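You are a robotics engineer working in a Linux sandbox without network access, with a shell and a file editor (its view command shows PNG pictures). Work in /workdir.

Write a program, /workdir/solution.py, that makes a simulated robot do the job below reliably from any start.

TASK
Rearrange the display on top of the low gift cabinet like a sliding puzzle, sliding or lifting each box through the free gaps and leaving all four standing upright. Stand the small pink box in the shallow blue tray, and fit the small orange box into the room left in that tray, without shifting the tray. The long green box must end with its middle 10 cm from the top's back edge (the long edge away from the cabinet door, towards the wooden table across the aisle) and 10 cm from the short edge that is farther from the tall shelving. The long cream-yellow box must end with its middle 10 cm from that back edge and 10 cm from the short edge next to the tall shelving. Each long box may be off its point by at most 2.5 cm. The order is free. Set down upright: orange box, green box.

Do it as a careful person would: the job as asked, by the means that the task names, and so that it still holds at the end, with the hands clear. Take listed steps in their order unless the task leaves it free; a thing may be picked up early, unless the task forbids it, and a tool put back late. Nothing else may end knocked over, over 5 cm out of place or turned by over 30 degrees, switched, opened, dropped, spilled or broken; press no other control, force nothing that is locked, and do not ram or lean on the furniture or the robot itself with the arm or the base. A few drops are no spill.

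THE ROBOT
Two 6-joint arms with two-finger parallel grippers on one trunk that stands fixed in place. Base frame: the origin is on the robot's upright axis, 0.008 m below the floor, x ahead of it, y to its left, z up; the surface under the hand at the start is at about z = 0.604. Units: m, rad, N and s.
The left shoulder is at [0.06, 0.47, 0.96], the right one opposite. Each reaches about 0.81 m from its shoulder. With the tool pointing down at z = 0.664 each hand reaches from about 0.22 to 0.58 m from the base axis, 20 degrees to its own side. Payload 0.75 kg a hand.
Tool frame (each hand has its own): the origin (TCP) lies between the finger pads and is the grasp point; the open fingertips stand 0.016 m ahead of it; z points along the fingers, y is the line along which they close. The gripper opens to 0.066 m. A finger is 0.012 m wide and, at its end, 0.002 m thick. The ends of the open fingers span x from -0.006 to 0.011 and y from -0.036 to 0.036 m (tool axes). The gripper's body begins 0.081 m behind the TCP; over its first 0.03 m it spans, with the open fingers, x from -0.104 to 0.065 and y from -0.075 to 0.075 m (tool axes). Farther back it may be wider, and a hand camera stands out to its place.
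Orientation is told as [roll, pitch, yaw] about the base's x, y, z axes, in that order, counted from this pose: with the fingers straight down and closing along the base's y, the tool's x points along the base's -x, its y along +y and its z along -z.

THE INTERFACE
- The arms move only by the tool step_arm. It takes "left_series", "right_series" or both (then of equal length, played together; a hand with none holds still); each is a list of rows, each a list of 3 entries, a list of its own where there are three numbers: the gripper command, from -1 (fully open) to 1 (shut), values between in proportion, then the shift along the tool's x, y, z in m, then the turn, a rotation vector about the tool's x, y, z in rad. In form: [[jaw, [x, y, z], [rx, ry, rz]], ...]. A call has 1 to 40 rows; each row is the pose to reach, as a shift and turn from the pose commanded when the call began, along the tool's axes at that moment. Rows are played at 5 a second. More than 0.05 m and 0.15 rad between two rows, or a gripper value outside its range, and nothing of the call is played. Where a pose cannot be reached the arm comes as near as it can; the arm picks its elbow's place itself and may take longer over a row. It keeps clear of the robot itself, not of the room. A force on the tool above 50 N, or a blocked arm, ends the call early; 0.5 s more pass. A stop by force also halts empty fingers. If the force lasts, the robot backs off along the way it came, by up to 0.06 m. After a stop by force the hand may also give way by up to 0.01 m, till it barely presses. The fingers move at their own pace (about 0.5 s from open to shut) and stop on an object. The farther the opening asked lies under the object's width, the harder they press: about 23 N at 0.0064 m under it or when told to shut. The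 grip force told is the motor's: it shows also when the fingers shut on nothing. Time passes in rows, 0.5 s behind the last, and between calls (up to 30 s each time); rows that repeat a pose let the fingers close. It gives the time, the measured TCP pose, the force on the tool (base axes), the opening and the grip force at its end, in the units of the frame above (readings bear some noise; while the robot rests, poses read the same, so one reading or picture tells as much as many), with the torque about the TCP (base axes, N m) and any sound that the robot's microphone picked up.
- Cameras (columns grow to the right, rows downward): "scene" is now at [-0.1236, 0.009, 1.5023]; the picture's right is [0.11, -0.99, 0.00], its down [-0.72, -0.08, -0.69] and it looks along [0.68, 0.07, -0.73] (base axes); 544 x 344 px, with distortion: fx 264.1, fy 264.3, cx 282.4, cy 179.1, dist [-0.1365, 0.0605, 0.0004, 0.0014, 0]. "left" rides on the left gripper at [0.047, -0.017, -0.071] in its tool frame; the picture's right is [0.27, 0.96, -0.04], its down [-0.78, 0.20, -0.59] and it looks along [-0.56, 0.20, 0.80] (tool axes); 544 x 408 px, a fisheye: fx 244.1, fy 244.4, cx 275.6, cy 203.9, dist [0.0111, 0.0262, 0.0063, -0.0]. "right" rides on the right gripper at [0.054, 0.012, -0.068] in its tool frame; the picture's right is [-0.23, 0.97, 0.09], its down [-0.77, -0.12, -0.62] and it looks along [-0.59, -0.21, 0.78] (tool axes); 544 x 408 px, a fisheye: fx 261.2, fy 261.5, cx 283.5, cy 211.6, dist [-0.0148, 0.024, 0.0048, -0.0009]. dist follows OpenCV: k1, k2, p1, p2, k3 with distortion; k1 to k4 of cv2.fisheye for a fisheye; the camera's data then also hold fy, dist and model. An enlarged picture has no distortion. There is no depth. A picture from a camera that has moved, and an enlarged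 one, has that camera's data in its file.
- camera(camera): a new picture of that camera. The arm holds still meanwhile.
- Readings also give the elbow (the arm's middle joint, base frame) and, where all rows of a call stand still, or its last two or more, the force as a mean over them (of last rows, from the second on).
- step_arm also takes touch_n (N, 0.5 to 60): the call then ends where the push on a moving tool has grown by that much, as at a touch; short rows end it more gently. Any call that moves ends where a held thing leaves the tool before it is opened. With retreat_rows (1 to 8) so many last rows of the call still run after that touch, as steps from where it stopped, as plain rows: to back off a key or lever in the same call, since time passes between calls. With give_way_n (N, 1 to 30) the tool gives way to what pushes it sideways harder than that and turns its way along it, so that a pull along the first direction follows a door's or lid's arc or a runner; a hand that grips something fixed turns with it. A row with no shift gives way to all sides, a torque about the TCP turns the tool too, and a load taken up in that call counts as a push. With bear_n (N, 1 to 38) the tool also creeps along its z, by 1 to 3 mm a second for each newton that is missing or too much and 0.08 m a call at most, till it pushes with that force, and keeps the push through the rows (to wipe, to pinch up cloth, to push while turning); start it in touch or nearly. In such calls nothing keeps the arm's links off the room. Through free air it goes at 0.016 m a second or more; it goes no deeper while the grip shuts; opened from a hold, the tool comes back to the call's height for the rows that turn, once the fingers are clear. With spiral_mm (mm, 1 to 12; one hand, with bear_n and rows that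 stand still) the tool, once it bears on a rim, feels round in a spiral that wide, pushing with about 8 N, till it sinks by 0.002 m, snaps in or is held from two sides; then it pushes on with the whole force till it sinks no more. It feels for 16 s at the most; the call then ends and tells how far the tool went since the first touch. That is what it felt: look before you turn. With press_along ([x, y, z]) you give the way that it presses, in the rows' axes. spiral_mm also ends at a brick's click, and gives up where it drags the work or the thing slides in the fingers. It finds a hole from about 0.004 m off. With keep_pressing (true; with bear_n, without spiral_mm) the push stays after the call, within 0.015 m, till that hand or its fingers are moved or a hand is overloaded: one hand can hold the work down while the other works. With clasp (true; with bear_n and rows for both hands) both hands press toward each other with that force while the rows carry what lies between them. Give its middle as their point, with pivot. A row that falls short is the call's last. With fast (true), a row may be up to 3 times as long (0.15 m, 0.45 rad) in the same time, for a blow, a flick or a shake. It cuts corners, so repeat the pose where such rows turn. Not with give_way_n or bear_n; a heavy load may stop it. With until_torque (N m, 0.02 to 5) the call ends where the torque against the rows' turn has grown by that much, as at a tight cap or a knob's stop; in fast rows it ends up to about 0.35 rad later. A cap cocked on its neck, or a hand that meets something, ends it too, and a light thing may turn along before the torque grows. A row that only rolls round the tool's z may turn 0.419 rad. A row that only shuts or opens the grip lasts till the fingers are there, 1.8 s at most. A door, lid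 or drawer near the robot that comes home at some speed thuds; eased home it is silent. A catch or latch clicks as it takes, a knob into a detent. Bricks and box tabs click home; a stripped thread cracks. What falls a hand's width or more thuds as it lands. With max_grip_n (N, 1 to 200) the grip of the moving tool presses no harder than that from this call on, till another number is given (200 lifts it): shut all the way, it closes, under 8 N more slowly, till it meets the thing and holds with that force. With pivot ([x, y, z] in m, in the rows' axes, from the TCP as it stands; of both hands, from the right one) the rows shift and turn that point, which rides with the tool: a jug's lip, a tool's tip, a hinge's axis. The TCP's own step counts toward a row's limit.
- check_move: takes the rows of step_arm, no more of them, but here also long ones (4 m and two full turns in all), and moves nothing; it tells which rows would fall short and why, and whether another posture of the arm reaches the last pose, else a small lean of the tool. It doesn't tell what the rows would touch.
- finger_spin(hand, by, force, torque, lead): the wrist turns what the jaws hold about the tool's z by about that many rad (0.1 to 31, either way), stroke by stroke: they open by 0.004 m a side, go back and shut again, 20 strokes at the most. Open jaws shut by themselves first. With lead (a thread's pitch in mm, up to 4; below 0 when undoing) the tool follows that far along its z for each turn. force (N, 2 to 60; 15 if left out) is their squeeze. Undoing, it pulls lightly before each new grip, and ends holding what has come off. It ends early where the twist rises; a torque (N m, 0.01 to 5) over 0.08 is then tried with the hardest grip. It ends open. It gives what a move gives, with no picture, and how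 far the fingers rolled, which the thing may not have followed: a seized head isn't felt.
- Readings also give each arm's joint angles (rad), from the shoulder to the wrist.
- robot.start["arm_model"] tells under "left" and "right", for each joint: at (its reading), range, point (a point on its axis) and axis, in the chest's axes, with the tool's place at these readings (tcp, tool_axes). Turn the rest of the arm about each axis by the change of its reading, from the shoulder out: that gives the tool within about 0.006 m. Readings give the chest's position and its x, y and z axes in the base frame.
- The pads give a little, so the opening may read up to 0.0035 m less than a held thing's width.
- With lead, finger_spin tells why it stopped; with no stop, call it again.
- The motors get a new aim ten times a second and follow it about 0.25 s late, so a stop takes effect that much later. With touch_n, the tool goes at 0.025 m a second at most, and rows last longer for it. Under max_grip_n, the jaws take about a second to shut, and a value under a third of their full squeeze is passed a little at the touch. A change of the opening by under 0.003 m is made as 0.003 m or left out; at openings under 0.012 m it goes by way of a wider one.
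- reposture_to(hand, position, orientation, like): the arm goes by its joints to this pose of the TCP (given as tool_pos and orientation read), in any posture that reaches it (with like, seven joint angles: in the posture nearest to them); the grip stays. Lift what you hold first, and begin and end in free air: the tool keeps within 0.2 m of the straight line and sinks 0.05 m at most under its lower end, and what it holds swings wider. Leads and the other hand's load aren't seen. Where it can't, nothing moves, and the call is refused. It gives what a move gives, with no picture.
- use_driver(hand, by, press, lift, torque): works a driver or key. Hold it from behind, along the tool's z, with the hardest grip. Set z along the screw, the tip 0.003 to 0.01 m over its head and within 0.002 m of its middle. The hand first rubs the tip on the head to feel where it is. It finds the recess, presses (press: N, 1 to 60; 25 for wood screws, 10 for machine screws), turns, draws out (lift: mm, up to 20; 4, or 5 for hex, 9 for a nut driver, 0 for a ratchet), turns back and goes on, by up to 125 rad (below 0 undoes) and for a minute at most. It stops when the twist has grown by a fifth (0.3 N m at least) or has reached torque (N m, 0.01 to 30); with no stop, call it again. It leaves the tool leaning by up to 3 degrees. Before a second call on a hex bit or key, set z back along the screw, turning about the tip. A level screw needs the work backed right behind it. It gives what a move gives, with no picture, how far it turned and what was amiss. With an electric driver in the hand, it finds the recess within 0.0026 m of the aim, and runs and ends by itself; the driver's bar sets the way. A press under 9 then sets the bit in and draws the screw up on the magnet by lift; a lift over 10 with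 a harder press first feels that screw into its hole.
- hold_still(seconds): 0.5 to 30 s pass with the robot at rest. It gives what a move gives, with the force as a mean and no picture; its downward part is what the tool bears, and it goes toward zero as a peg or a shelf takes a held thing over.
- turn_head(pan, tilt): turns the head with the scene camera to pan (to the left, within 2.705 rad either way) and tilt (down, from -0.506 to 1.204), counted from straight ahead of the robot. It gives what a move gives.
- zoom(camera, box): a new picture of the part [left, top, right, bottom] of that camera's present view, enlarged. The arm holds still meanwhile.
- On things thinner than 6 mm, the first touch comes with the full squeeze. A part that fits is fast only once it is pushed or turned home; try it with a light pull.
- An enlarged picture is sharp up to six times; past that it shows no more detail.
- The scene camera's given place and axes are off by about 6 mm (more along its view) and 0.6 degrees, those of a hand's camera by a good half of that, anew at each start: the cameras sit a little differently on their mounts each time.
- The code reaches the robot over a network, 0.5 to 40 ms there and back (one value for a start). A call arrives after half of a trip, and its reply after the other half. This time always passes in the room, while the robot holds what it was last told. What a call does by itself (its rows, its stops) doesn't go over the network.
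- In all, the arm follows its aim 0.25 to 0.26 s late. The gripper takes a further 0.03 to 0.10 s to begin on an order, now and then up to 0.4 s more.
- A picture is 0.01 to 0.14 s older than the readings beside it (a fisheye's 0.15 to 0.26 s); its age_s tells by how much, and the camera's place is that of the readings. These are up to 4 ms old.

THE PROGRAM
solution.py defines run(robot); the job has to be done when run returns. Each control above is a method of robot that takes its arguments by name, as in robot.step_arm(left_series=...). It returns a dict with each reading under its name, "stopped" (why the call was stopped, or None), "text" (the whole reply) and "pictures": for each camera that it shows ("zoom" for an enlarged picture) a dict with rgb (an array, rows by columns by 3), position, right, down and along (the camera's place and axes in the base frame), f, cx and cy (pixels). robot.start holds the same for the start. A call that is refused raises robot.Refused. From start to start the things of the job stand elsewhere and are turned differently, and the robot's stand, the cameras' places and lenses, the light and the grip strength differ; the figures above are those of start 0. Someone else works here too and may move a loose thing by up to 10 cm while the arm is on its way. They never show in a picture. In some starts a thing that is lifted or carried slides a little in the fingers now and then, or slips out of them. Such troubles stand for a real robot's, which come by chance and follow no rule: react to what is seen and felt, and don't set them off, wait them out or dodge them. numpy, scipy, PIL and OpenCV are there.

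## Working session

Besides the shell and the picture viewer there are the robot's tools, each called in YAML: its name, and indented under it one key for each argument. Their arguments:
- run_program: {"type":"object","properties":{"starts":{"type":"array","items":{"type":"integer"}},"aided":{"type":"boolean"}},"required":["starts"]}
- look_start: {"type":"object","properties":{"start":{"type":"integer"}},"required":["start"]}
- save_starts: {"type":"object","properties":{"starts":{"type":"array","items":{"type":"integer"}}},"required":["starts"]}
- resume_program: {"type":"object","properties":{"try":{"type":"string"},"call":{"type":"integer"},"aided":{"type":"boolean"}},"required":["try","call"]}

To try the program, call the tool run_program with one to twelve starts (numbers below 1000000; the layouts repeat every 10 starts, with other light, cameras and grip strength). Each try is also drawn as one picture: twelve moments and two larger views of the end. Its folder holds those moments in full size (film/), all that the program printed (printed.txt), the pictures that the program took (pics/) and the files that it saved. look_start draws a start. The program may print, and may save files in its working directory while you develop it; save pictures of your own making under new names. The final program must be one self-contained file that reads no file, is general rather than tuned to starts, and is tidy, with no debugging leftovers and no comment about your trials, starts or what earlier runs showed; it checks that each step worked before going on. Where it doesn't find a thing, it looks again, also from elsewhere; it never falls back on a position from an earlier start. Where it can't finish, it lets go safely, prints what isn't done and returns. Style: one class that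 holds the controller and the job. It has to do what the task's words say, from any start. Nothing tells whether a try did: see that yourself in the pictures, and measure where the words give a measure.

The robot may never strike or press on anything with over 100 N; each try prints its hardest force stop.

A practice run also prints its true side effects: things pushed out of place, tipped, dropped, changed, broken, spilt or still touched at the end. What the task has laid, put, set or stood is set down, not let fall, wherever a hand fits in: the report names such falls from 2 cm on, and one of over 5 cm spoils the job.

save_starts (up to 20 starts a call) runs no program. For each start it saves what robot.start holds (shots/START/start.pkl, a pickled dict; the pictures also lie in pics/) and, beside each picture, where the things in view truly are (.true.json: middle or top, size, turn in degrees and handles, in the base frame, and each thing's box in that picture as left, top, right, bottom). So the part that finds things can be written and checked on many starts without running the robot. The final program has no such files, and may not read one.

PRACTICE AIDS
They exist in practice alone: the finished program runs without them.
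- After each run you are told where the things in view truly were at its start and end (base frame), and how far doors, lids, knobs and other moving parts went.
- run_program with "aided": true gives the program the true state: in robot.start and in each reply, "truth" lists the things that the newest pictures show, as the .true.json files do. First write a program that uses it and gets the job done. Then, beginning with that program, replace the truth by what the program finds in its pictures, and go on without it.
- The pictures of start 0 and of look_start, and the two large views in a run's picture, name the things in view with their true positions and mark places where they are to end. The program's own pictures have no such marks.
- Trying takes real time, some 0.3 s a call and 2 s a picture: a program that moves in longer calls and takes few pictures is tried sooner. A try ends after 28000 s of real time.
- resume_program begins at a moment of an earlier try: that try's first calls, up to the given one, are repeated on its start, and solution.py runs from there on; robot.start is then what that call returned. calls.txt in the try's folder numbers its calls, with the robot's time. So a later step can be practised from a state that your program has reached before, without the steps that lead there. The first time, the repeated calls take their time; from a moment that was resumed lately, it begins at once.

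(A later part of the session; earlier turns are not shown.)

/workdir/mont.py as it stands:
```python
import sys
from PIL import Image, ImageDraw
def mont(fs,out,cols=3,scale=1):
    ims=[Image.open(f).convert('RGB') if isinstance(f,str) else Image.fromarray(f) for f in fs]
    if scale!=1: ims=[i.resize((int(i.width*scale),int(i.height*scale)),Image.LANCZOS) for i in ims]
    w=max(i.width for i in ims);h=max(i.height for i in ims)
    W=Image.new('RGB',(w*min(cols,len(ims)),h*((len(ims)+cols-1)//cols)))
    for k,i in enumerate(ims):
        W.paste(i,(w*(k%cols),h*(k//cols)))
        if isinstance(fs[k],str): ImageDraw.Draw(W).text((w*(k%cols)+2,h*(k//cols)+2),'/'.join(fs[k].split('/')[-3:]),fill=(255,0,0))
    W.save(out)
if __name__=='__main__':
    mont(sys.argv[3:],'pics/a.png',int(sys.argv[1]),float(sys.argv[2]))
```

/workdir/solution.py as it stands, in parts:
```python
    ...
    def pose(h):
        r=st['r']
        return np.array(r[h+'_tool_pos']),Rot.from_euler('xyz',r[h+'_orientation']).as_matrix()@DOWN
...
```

View /workdir/pics/a.png

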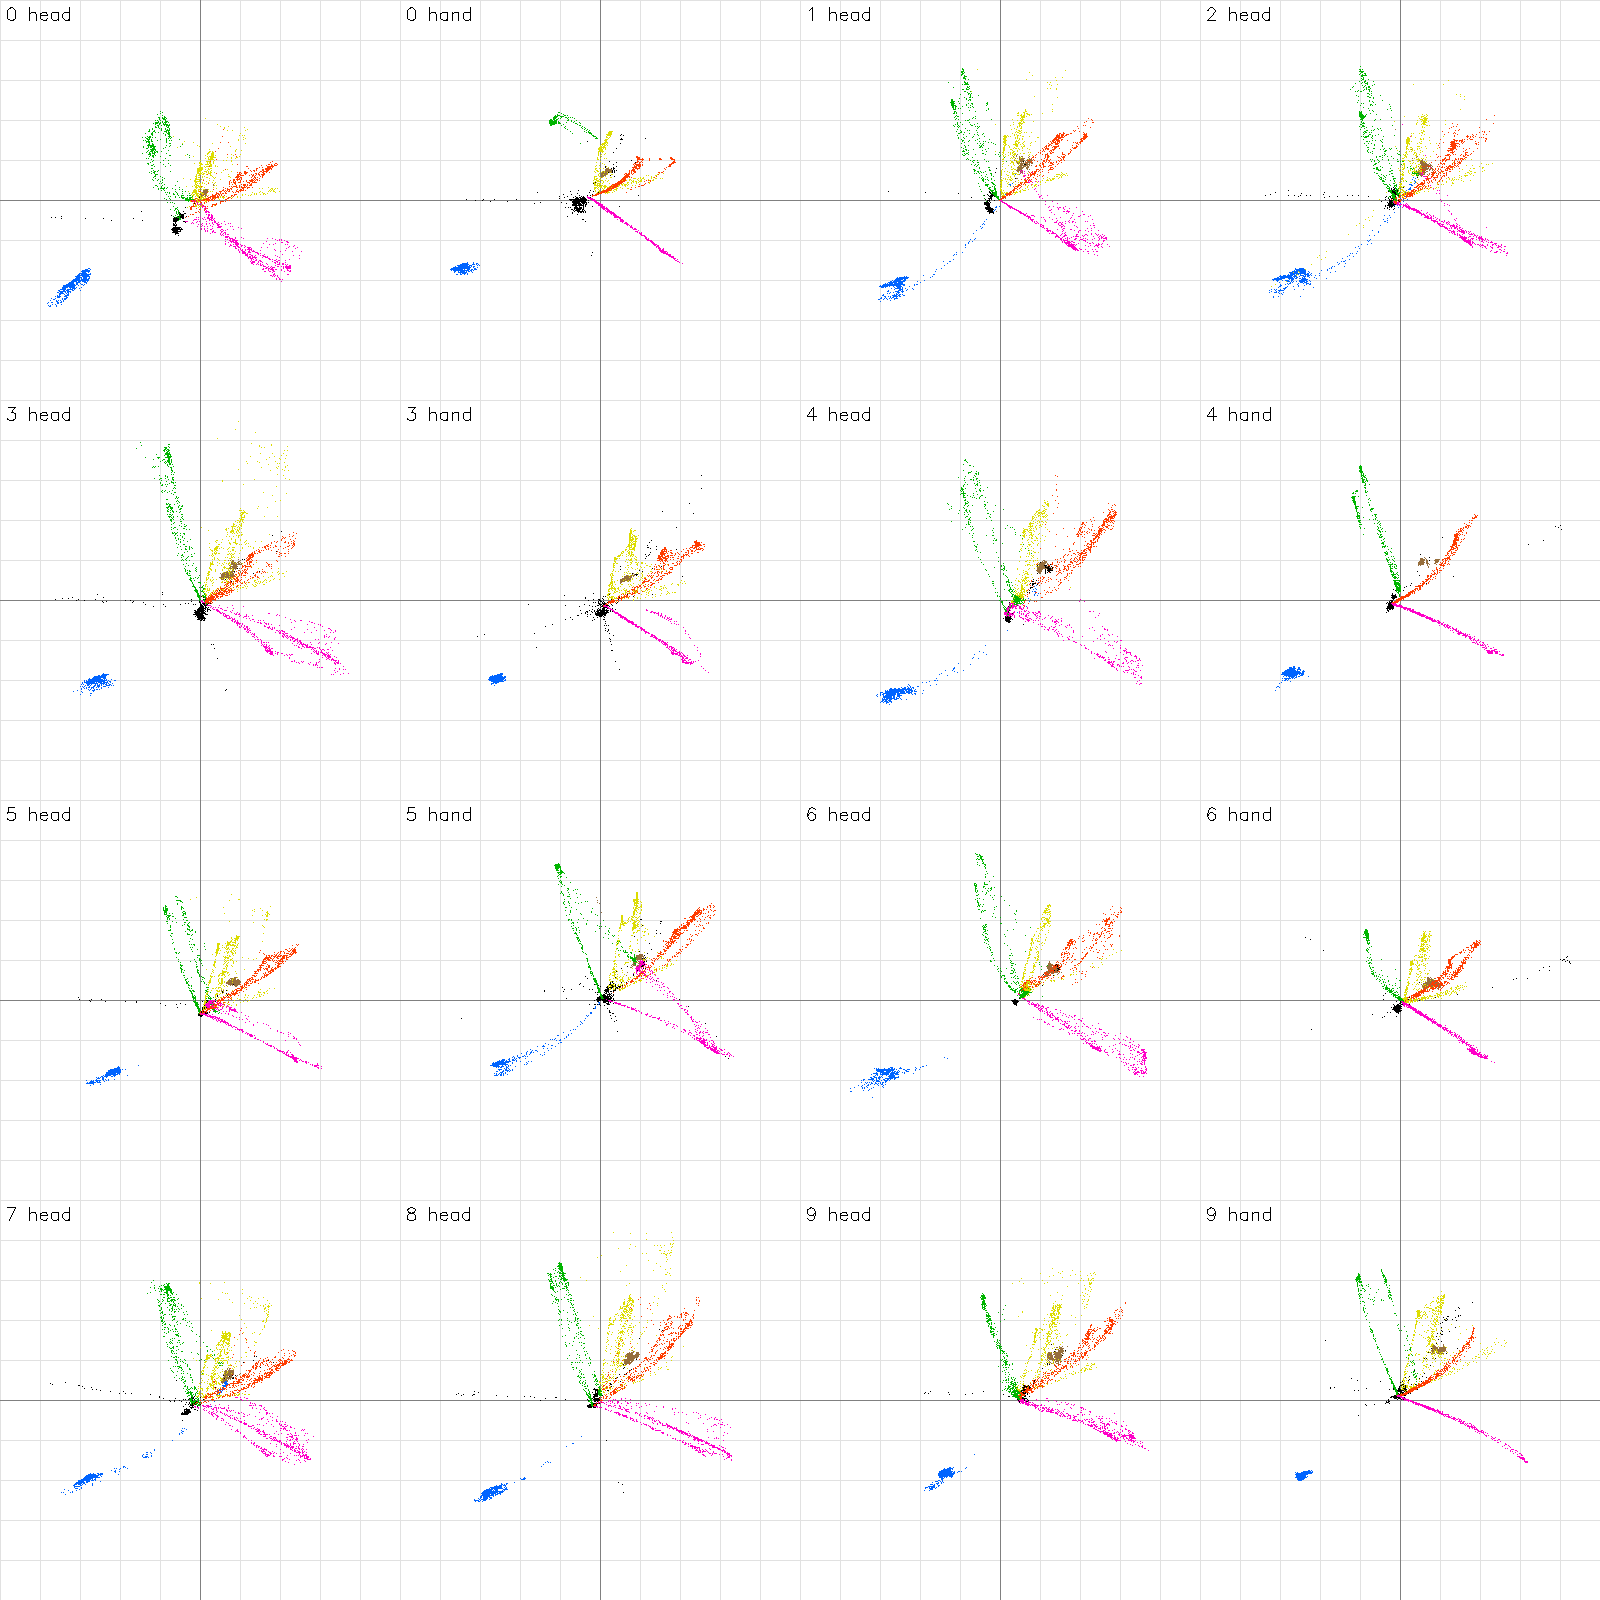

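```bash
mkdir -p /workdir/src; cd /workdir; cat > src/a_head.py <<'E'
"""Rearranges the four boxes on the gift cabinet.

A wire model of the cabinet, the tray and the boxes is fitted to the pictures of the head and hand
cameras. The same fit tells where a hand truly is, so each grasp and each setting down is steered by
sight. The boxes travel low, through the free gaps.
"""
import itertools
from types import SimpleNamespace

import cv2
import numpy as np
from scipy import ndimage, sparse
from scipy.sparse.csgraph import dijkstra
from scipy.spatial.transform import Rotation

HANDS = ("left", "right")
SMALL, LONG = ("pink", "orange"), ("green", "cream")
BOXES = SMALL + LONG
THINGS = ("tray",) + BOXES
BODIES = ("cabinet",) + THINGS

# Nominal length, width and height. The room's scale and each thing's own are measured.
SIZES = {"cabinet": (0.6, 0.34, 0.61), "tray": (0.17, 0.11, 0.014),
         "pink": (0.085, 0.045, 0.11), "orange": (0.085, 0.045, 0.11),
         "green": (0.17, 0.05, 0.12), "cream": (0.17, 0.05, 0.12)}
# Hue range in degrees and least saturation, in the plane of log(R/G) and log(G/B).
COLOURS = {"tray": (198, 245, 0.3), "pink": (305, 356, 0.2), "orange": (15, 52, 0.3),
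           "green": (96, 150, 0.2), "cream": (62, 94, 0.15)}
DOWN = np.diag([-1.0, 1.0, -1.0, 1.0])


# ---------------------------------------------------------------- geometry

def frame(x=0.0, y=0.0, z=0.0, yaw=0.0):
    """Upright frames; the arguments may be arrays."""
    x, y, z, yaw = np.broadcast_arrays(x, y, z, yaw)
    out = np.zeros(x.shape + (4, 4))
    out[..., 0, 0] = out[..., 1, 1] = np.cos(yaw)
    out[..., 1, 0], out[..., 0, 1] = np.sin(yaw), -np.sin(yaw)
    out[..., 0, 3], out[..., 1, 3], out[..., 2, 3] = x, y, z
    out[..., 2, 2] = out[..., 3, 3] = 1
    return out


def motion(shift=(0, 0, 0), turn=(0, 0, 0)):
    out = np.eye(4)
    out[:3, :3] = cv2.Rodrigues(np.array(turn, float))[0]
    out[:3, 3] = shift
    return out


def inverse(pose):
    return np.linalg.inv(pose)


def rotvec(matrix):
    return Rotation.from_matrix(matrix[..., :3, :3]).as_rotvec()


def carry(pose, points):
    return points @ np.swapaxes(pose[..., :3, :3], -1, -2) + pose[..., None, :3, 3]


def wrap(angle, period=2 * np.pi):
    return (angle + period / 2) % period - period / 2


def ramp(value, low, high):
    return np.clip((value - low) / (high - low), 0, 1)
E
cat > src/b_vision.py <<'E'


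# ---------------------------------------------------------------- pictures

def project(view, points):
    """Pixels of points that are given in the camera's frame."""
    if view.fisheye is None:
        flat = points[..., :2] / np.maximum(points[..., 2:], 1e-3)
    else:
        radius = np.linalg.norm(points[..., :2], axis=-1, keepdims=True) + 1e-9
        angle = np.arctan2(radius, points[..., 2:])
        flat = points[..., :2] / radius * angle * np.polyval(view.fisheye, np.minimum(angle, 1.5) ** 2)
    return flat * view.focus + view.centre


def rays(view, pixels):
    flat = (np.asarray(pixels, float) - view.centre) / view.focus
    if view.fisheye is None:
        return np.concatenate([flat, np.ones_like(flat[..., :1])], -1)
    radius = np.linalg.norm(flat, axis=-1, keepdims=True) + 1e-9
    table = np.linspace(0, 1.5, 100)
    angle = np.interp(radius, table * np.polyval(view.fisheye, table ** 2), table)
    return np.concatenate([flat / radius * np.sin(angle), np.cos(angle)], -1)


def disc(radius):
    return cv2.getStructuringElement(cv2.MORPH_ELLIPSE, (2 * radius + 1,) * 2)


def commonest(chroma, guess, spread):
    """The densest colour near a guess, or the guess if there is none."""
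    near = chroma[np.linalg.norm(chroma - guess, axis=1) < spread]
    if len(near) < 300:
        return np.array(guess, np.float32)
    bins = [np.linspace(g - spread, g + spread, 31) for g in guess]
    density = ndimage.gaussian_filter(np.histogram2d(*near.T, bins)[0], 1.5)
    peak = np.unravel_index(density.argmax(), density.shape)
    return np.array([b[i] + spread / 30 for b, i in zip(bins, peak)], np.float32)


def make_view(camera, picture):
    """A picture with its lens, and for each body a map of the pixels that have its colour."""
    view = SimpleNamespace(camera=camera, pose=np.eye(4), fisheye=None,
                           focus=np.array([picture["f"], picture.get("fy", picture["f"])]),
                           centre=np.array([picture["cx"], picture["cy"]]))
    view.pose[:3] = np.column_stack([picture[k] for k in ("right", "down", "along", "position")])
    if picture.get("model") == "fisheye":
        view.fisheye = np.r_[np.array(picture["dist"])[::-1], 1.0]
    view.rgb = cv2.GaussianBlur(np.asarray(picture["rgb"], np.float32), (0, 0), 0.8)
    logs = np.log(view.rgb + 8)
    chroma, light = -np.diff(logs, axis=2), view.rgb.mean(2)
    rough = cv2.morphologyEx(logs[..., 1], cv2.MORPH_GRADIENT, disc(2))
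    plain = chroma[(rough < 0.08) & (light > 0.55 * np.percentile(light, 90))]
    grey = commonest(plain, (0.0, -0.03), 0.15)
    wood = commonest(plain, grey + (0.17, 0.19), 0.11)
    chroma, wood = chroma - grey, wood - grey
    strength = np.linalg.norm(chroma, axis=2)
    along = chroma @ wood / (wood @ wood)
    across = np.abs(chroma @ np.array([wood[1], -wood[0]])) / np.linalg.norm(wood)
    wooden = ramp(across, 0.06, 0.03) * ramp(along, 0.35, 0.65) * ramp(along, 1.75, 1.45)
    level = np.percentile(light[wooden > 0.9] if (wooden > 0.9).sum() > 500 else light, 75)
    dark = (light < 0.47 * level) & (strength < 0.16)
    view.robot = cv2.morphologyEx(dark.astype(np.uint8), cv2.MORPH_OPEN, disc(2)).astype(np.float32)
    tint = chroma - 0.15 * wood
    hue = np.degrees(np.arctan2(tint[..., 1], tint[..., 0])) % 360
    maps = {name: ramp(hue, low - 3, low + 3) * ramp(hue, high + 3, high - 3) * (1 - wooden)
            * ramp(strength, 0.75 * least, 1.25 * least) for name, (low, high, least) in COLOURS.items()}
    maps["cabinet"] = wooden
    maps["room"] = np.clip(1 - sum(maps.values()), 0, 1)
    view.maps = {name: (m * (1 - view.robot)).astype(np.float32) for name, m in maps.items()}
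    view.rough = rough
    view.info = (grey, wood, level)
    return view
E
cat > t5.py <<'E'
exec(open('src/a_head.py').read()+open('src/b_vision.py').read())
import pickle,sys
from mont import mont
col={'cabinet':(150,110,60),'pink':(255,0,200),'tray':(0,100,255),'orange':(255,60,0),'cream':(255,255,0),'green':(0,180,0),'room':(200,200,200)}
def show(v): return np.clip(sum(v.maps[n][...,None]*np.array(c) for n,c in col.items()),0,255).astype(np.uint8)
if __name__=='__main__':
  ims=[]
  for st in map(int,sys.argv[1:]):
    L=pickle.load(open(f'runs/005_start{st}/log.pkl','rb'))
    Z=[r['pictures']['zoom'] for r in L if 'zoom' in r['pictures']]
    H=[r['pictures'][h] for r in L[1:] for h in ('left','right') if h in r['pictures']]
    for p in (Z[0],Z[4],H[3],H[-6]):
        v=make_view('x',p); ims.append(show(v)); print(st,v.info)
  mont(ims,'pics/a.png',4,.75)
E
python3 t5.py 0 3 4 6 9
```

```text
0 (array([-0.115, -0.095], dtype=float32), array([0.12966667, 0.12766667], dtype=float32), np.float32(212.21663))
0 (array([0.025, 0.045], dtype=float32), array([0.16633333, 0.09833333], dtype=float32), np.float32(197.97684))
0 (array([-0.115, -0.005], dtype=float32), array([0.137     , 0.13499999], dtype=float32), np.float32(201.96892))
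0 (array([-0.065, -0.035], dtype=float32), array([0.15166667, 0.12766667], dtype=float32), np.float32(211.85681))
3 (array([ 0.005, -0.045], dtype=float32), array([0.12233333, 0.16433334], dtype=float32), np.float32(182.24278))
3 (array([ 0.015, -0.055], dtype=float32), array([0.11499999, 0.18633333], dtype=float32), np.float32(184.28644))
3 (array([ 0.005, -0.065], dtype=float32), array([0.10766666, 0.16433334], dtype=float32), np.float32(182.81102))
3 (array([ 0.045, -0.045], dtype=float32), array([0.09299999, 0.157     ], dtype=float32), np.float32(184.38037))
4 (array([ 0.035, -0.095], dtype=float32), array([0.16633333, 0.245     ], dtype=float32), np.float32(159.0734))
4 (array([ 0.035, -0.095], dtype=float32), array([0.17366667, 0.25966668], dtype=float32), np.float32(146.862))
4 (array([-0.045, -0.035], dtype=float32), array([0.15900001, 0.22299999], dtype=float32), np.float32(130.0992))
4 (array([-0.045, -0.025], dtype=float32), array([0.15900001, 0.20833334], dtype=float32), np.float32(122.695465))
6 (array([ 0.075, -0.005], dtype=float32), array([0.159     , 0.13499999], dtype=float32), np.float32(149.2934))
6 (array([ 0.075, -0.015], dtype=float32), array([0.17366667, 0.16433333], dtype=float32), np.float32(141.44824))
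6 (array([-0.015, -0.045], dtype=float32), array([0.159     , 0.12766667], dtype=float32), np.float32(149.27454))
6 (array([-0.015, -0.045], dtype=float32), array([0.15166667, 0.12766667], dtype=float32), np.float32(156.55647))
9 (array([0.105, 0.005], dtype=float32), array([0.14433333, 0.21566667], dtype=float32), np.float32(137.38966))
9 (array([ 0.105, -0.005], dtype=float32), array([0.18833333, 0.23766667], dtype=float32), np.float32(122.96823))
9 (array([-0.005,  0.015], dtype=float32), array([0.17366666, 0.23766665], dtype=float32), np.float32(149.31075))
9 (array([0.065, 0.075], dtype=float32), array([0.15166667, 0.223     ], dtype=float32), np.float32(137.12344))
```

View /workdir/pics/a.png

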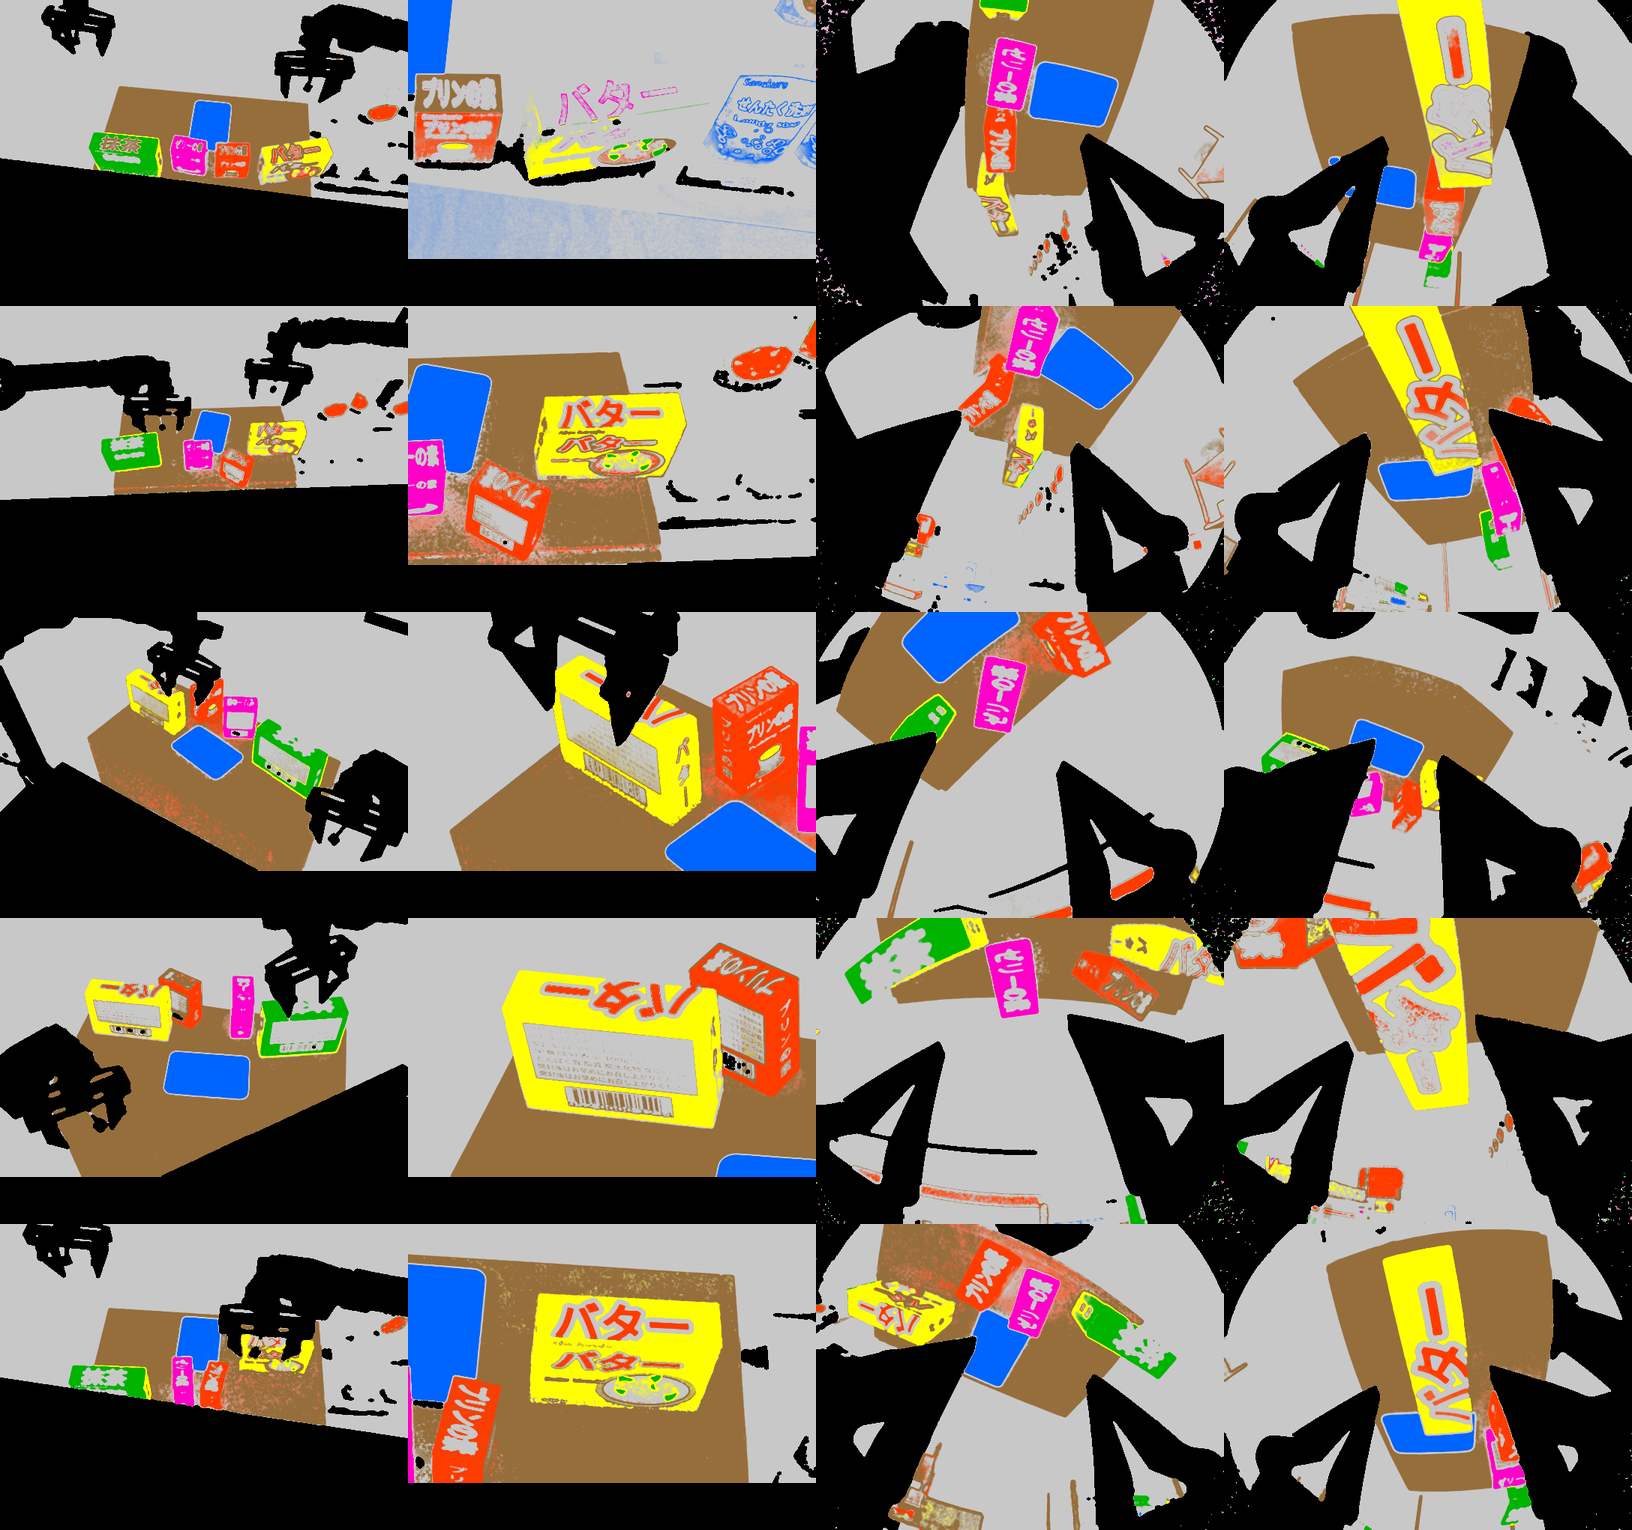

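```bash
cd /workdir; cat > t6.py <<'E'
from t5 import *
for st in (0,3,9):
    L=pickle.load(open(f'runs/005_start{st}/log.pkl','rb'))
    for c in (('scene','zoom'),('left',),('right',)):
        V=[make_view('x',p) for r in L for k,p in r['pictures'].items() if k in c][:12]
        print(st,c[0],' '.join('%d,%d/%d,%d/%d'%(*(v.info[0]*100).round(),*((v.info[0]+v.info[1])*100).round(),v.info[2]) for v in V))
E
python3 t6.py; P=runs/005_start4/pics; ls $P | grep png | tr '\n' ' '; python3 mont.py 3 1 $P/009_zoom.png $P/029_left.png $P/031_left.png $(ls $P/*left.png | tail -4| grep -v xx | sed -n '1p;3p;4p')
```

```text
0 scene -12,-10/1,3/215 -12,-10/1,3/216 -12,-10/1,3/212 -12,-10/1,3/220 -12,-10/1,3/217 2,4/20,14/198 -10,-10/1,3/219 2,4/19,14/197
0 left -12,0/3,14/201 -12,0/3,14/194 -12,0/3,14/216 -12,0/3,14/214 -12,0/2,13/201 -12,0/2,13/197 -12,0/2,13/220 -12,0/4,14/208 -12,0/4,14/198 -12,0/4,14/203 -12,0/4,14/186 -12,-2/4,15/196
0 right -6,-4/9,10/190 -6,-2/7,9/197 -6,-2/7,9/199 -6,-2/7,9/200 -6,-4/9,11/189 -6,-4/9,10/191 -6,-4/9,11/193 -6,-4/8,9/203 -6,-4/9,9/211 -8,-4/8,9/193 -8,-6/8,9/165 -8,-6/8,9/177
3 scene 2,-6/12,12/188 2,-4/12,12/186 0,-4/13,12/182 2,-4/12,11/193 0,-4/12,12/188 2,-4/12,12/189 0,-4/11,11/192 2,-6/13,13/184
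3 left 0,-6/11,10/189 0,-6/11,10/189 0,-4/12,10/194 0,-6/12,11/185 0,-6/11,10/182 0,-6/12,10/164 0,-6/11,10/194 0,-2/13,11/198 0,-6/13,11/186 0,-6/13,11/176 0,-6/13,11/193
3 right 4,-6/14,11/190 4,-4/14,10/195 4,-4/14,10/180 4,-4/14,11/177 4,-4/13,10/194 4,-4/13,10/181 4,-4/13,10/193 0,0/18,13/203 4,-4/18,13/158 4,-4/18,13/182 4,-4/14,11/182 4,-4/14,11/184
9 scene 10,0/25,21/136 10,0/25,21/135 10,0/25,22/137 10,0/25,21/136 10,0/25,22/136 10,0/25,22/138 10,0/25,22/139 10,0/29,23/122
9 left -2,2/17,25/146 0,2/17,25/147 0,2/17,25/150 0,2/17,25/140 0,2/17,25/149 0,2/18,25/133 0,2/18,25/141 0,2/18,25/143 0,2/18,25/149 0,2/18,25/144 0,2/20,25/134 0,2/21,25/134
9 right 6,6/22,30/120 6,8/21,31/130 6,8/22,31/133 6,6/22,30/136 6,8/21,30/142 6,8/22,30/137 6,8/22,30/140 8,6/23,30/117 8,6/23,30/108 6,6/22,30/109 6,6/22,30/114
000_left.png 000_right.png 000_scene.png 002_scene.png 003_zoom.png 007_scene.png 008_zoom.png 009_zoom.png 010_zoom.png 011_zoom.png 013_left.png 016_left.png 018_left.png 020_left.png 023_left.png 034_left.png 037_left.png 039_left.png 042_left.png 044_left.png 046_left.png 049_left.png 051_left.png 054_left.png 056_left.png 060_left.png 062_left.png 064_left.png 066_left.png 070_right.png 072_right.png 074_right.png 077_right.png Traceback (most recent call last):
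  File "/workdir/mont.py", line 13, in <module>
    mont(sys.argv[3:],'pics/a.png',int(sys.argv[1]),float(sys.argv[2]))
    ~~~~^^^^^^^^^^^^^^^^^^^^^^^^^^^^^^^^^^^^^^^^^^^^^^^^^^^^^^^^^^^^^^^
  File "/workdir/mont.py", line 4, in mont
    ims=[Image.open(f).convert('RGB') if isinstance(f,str) else Image.fromarray(f) for f in fs]
         ~~~~~~~~~~^^^
    fp = builtins.open(filename, "rb")
FileNotFoundError: [Errno 2] No such file or directory: 'runs/005_start4/pics/029_left.png'
```

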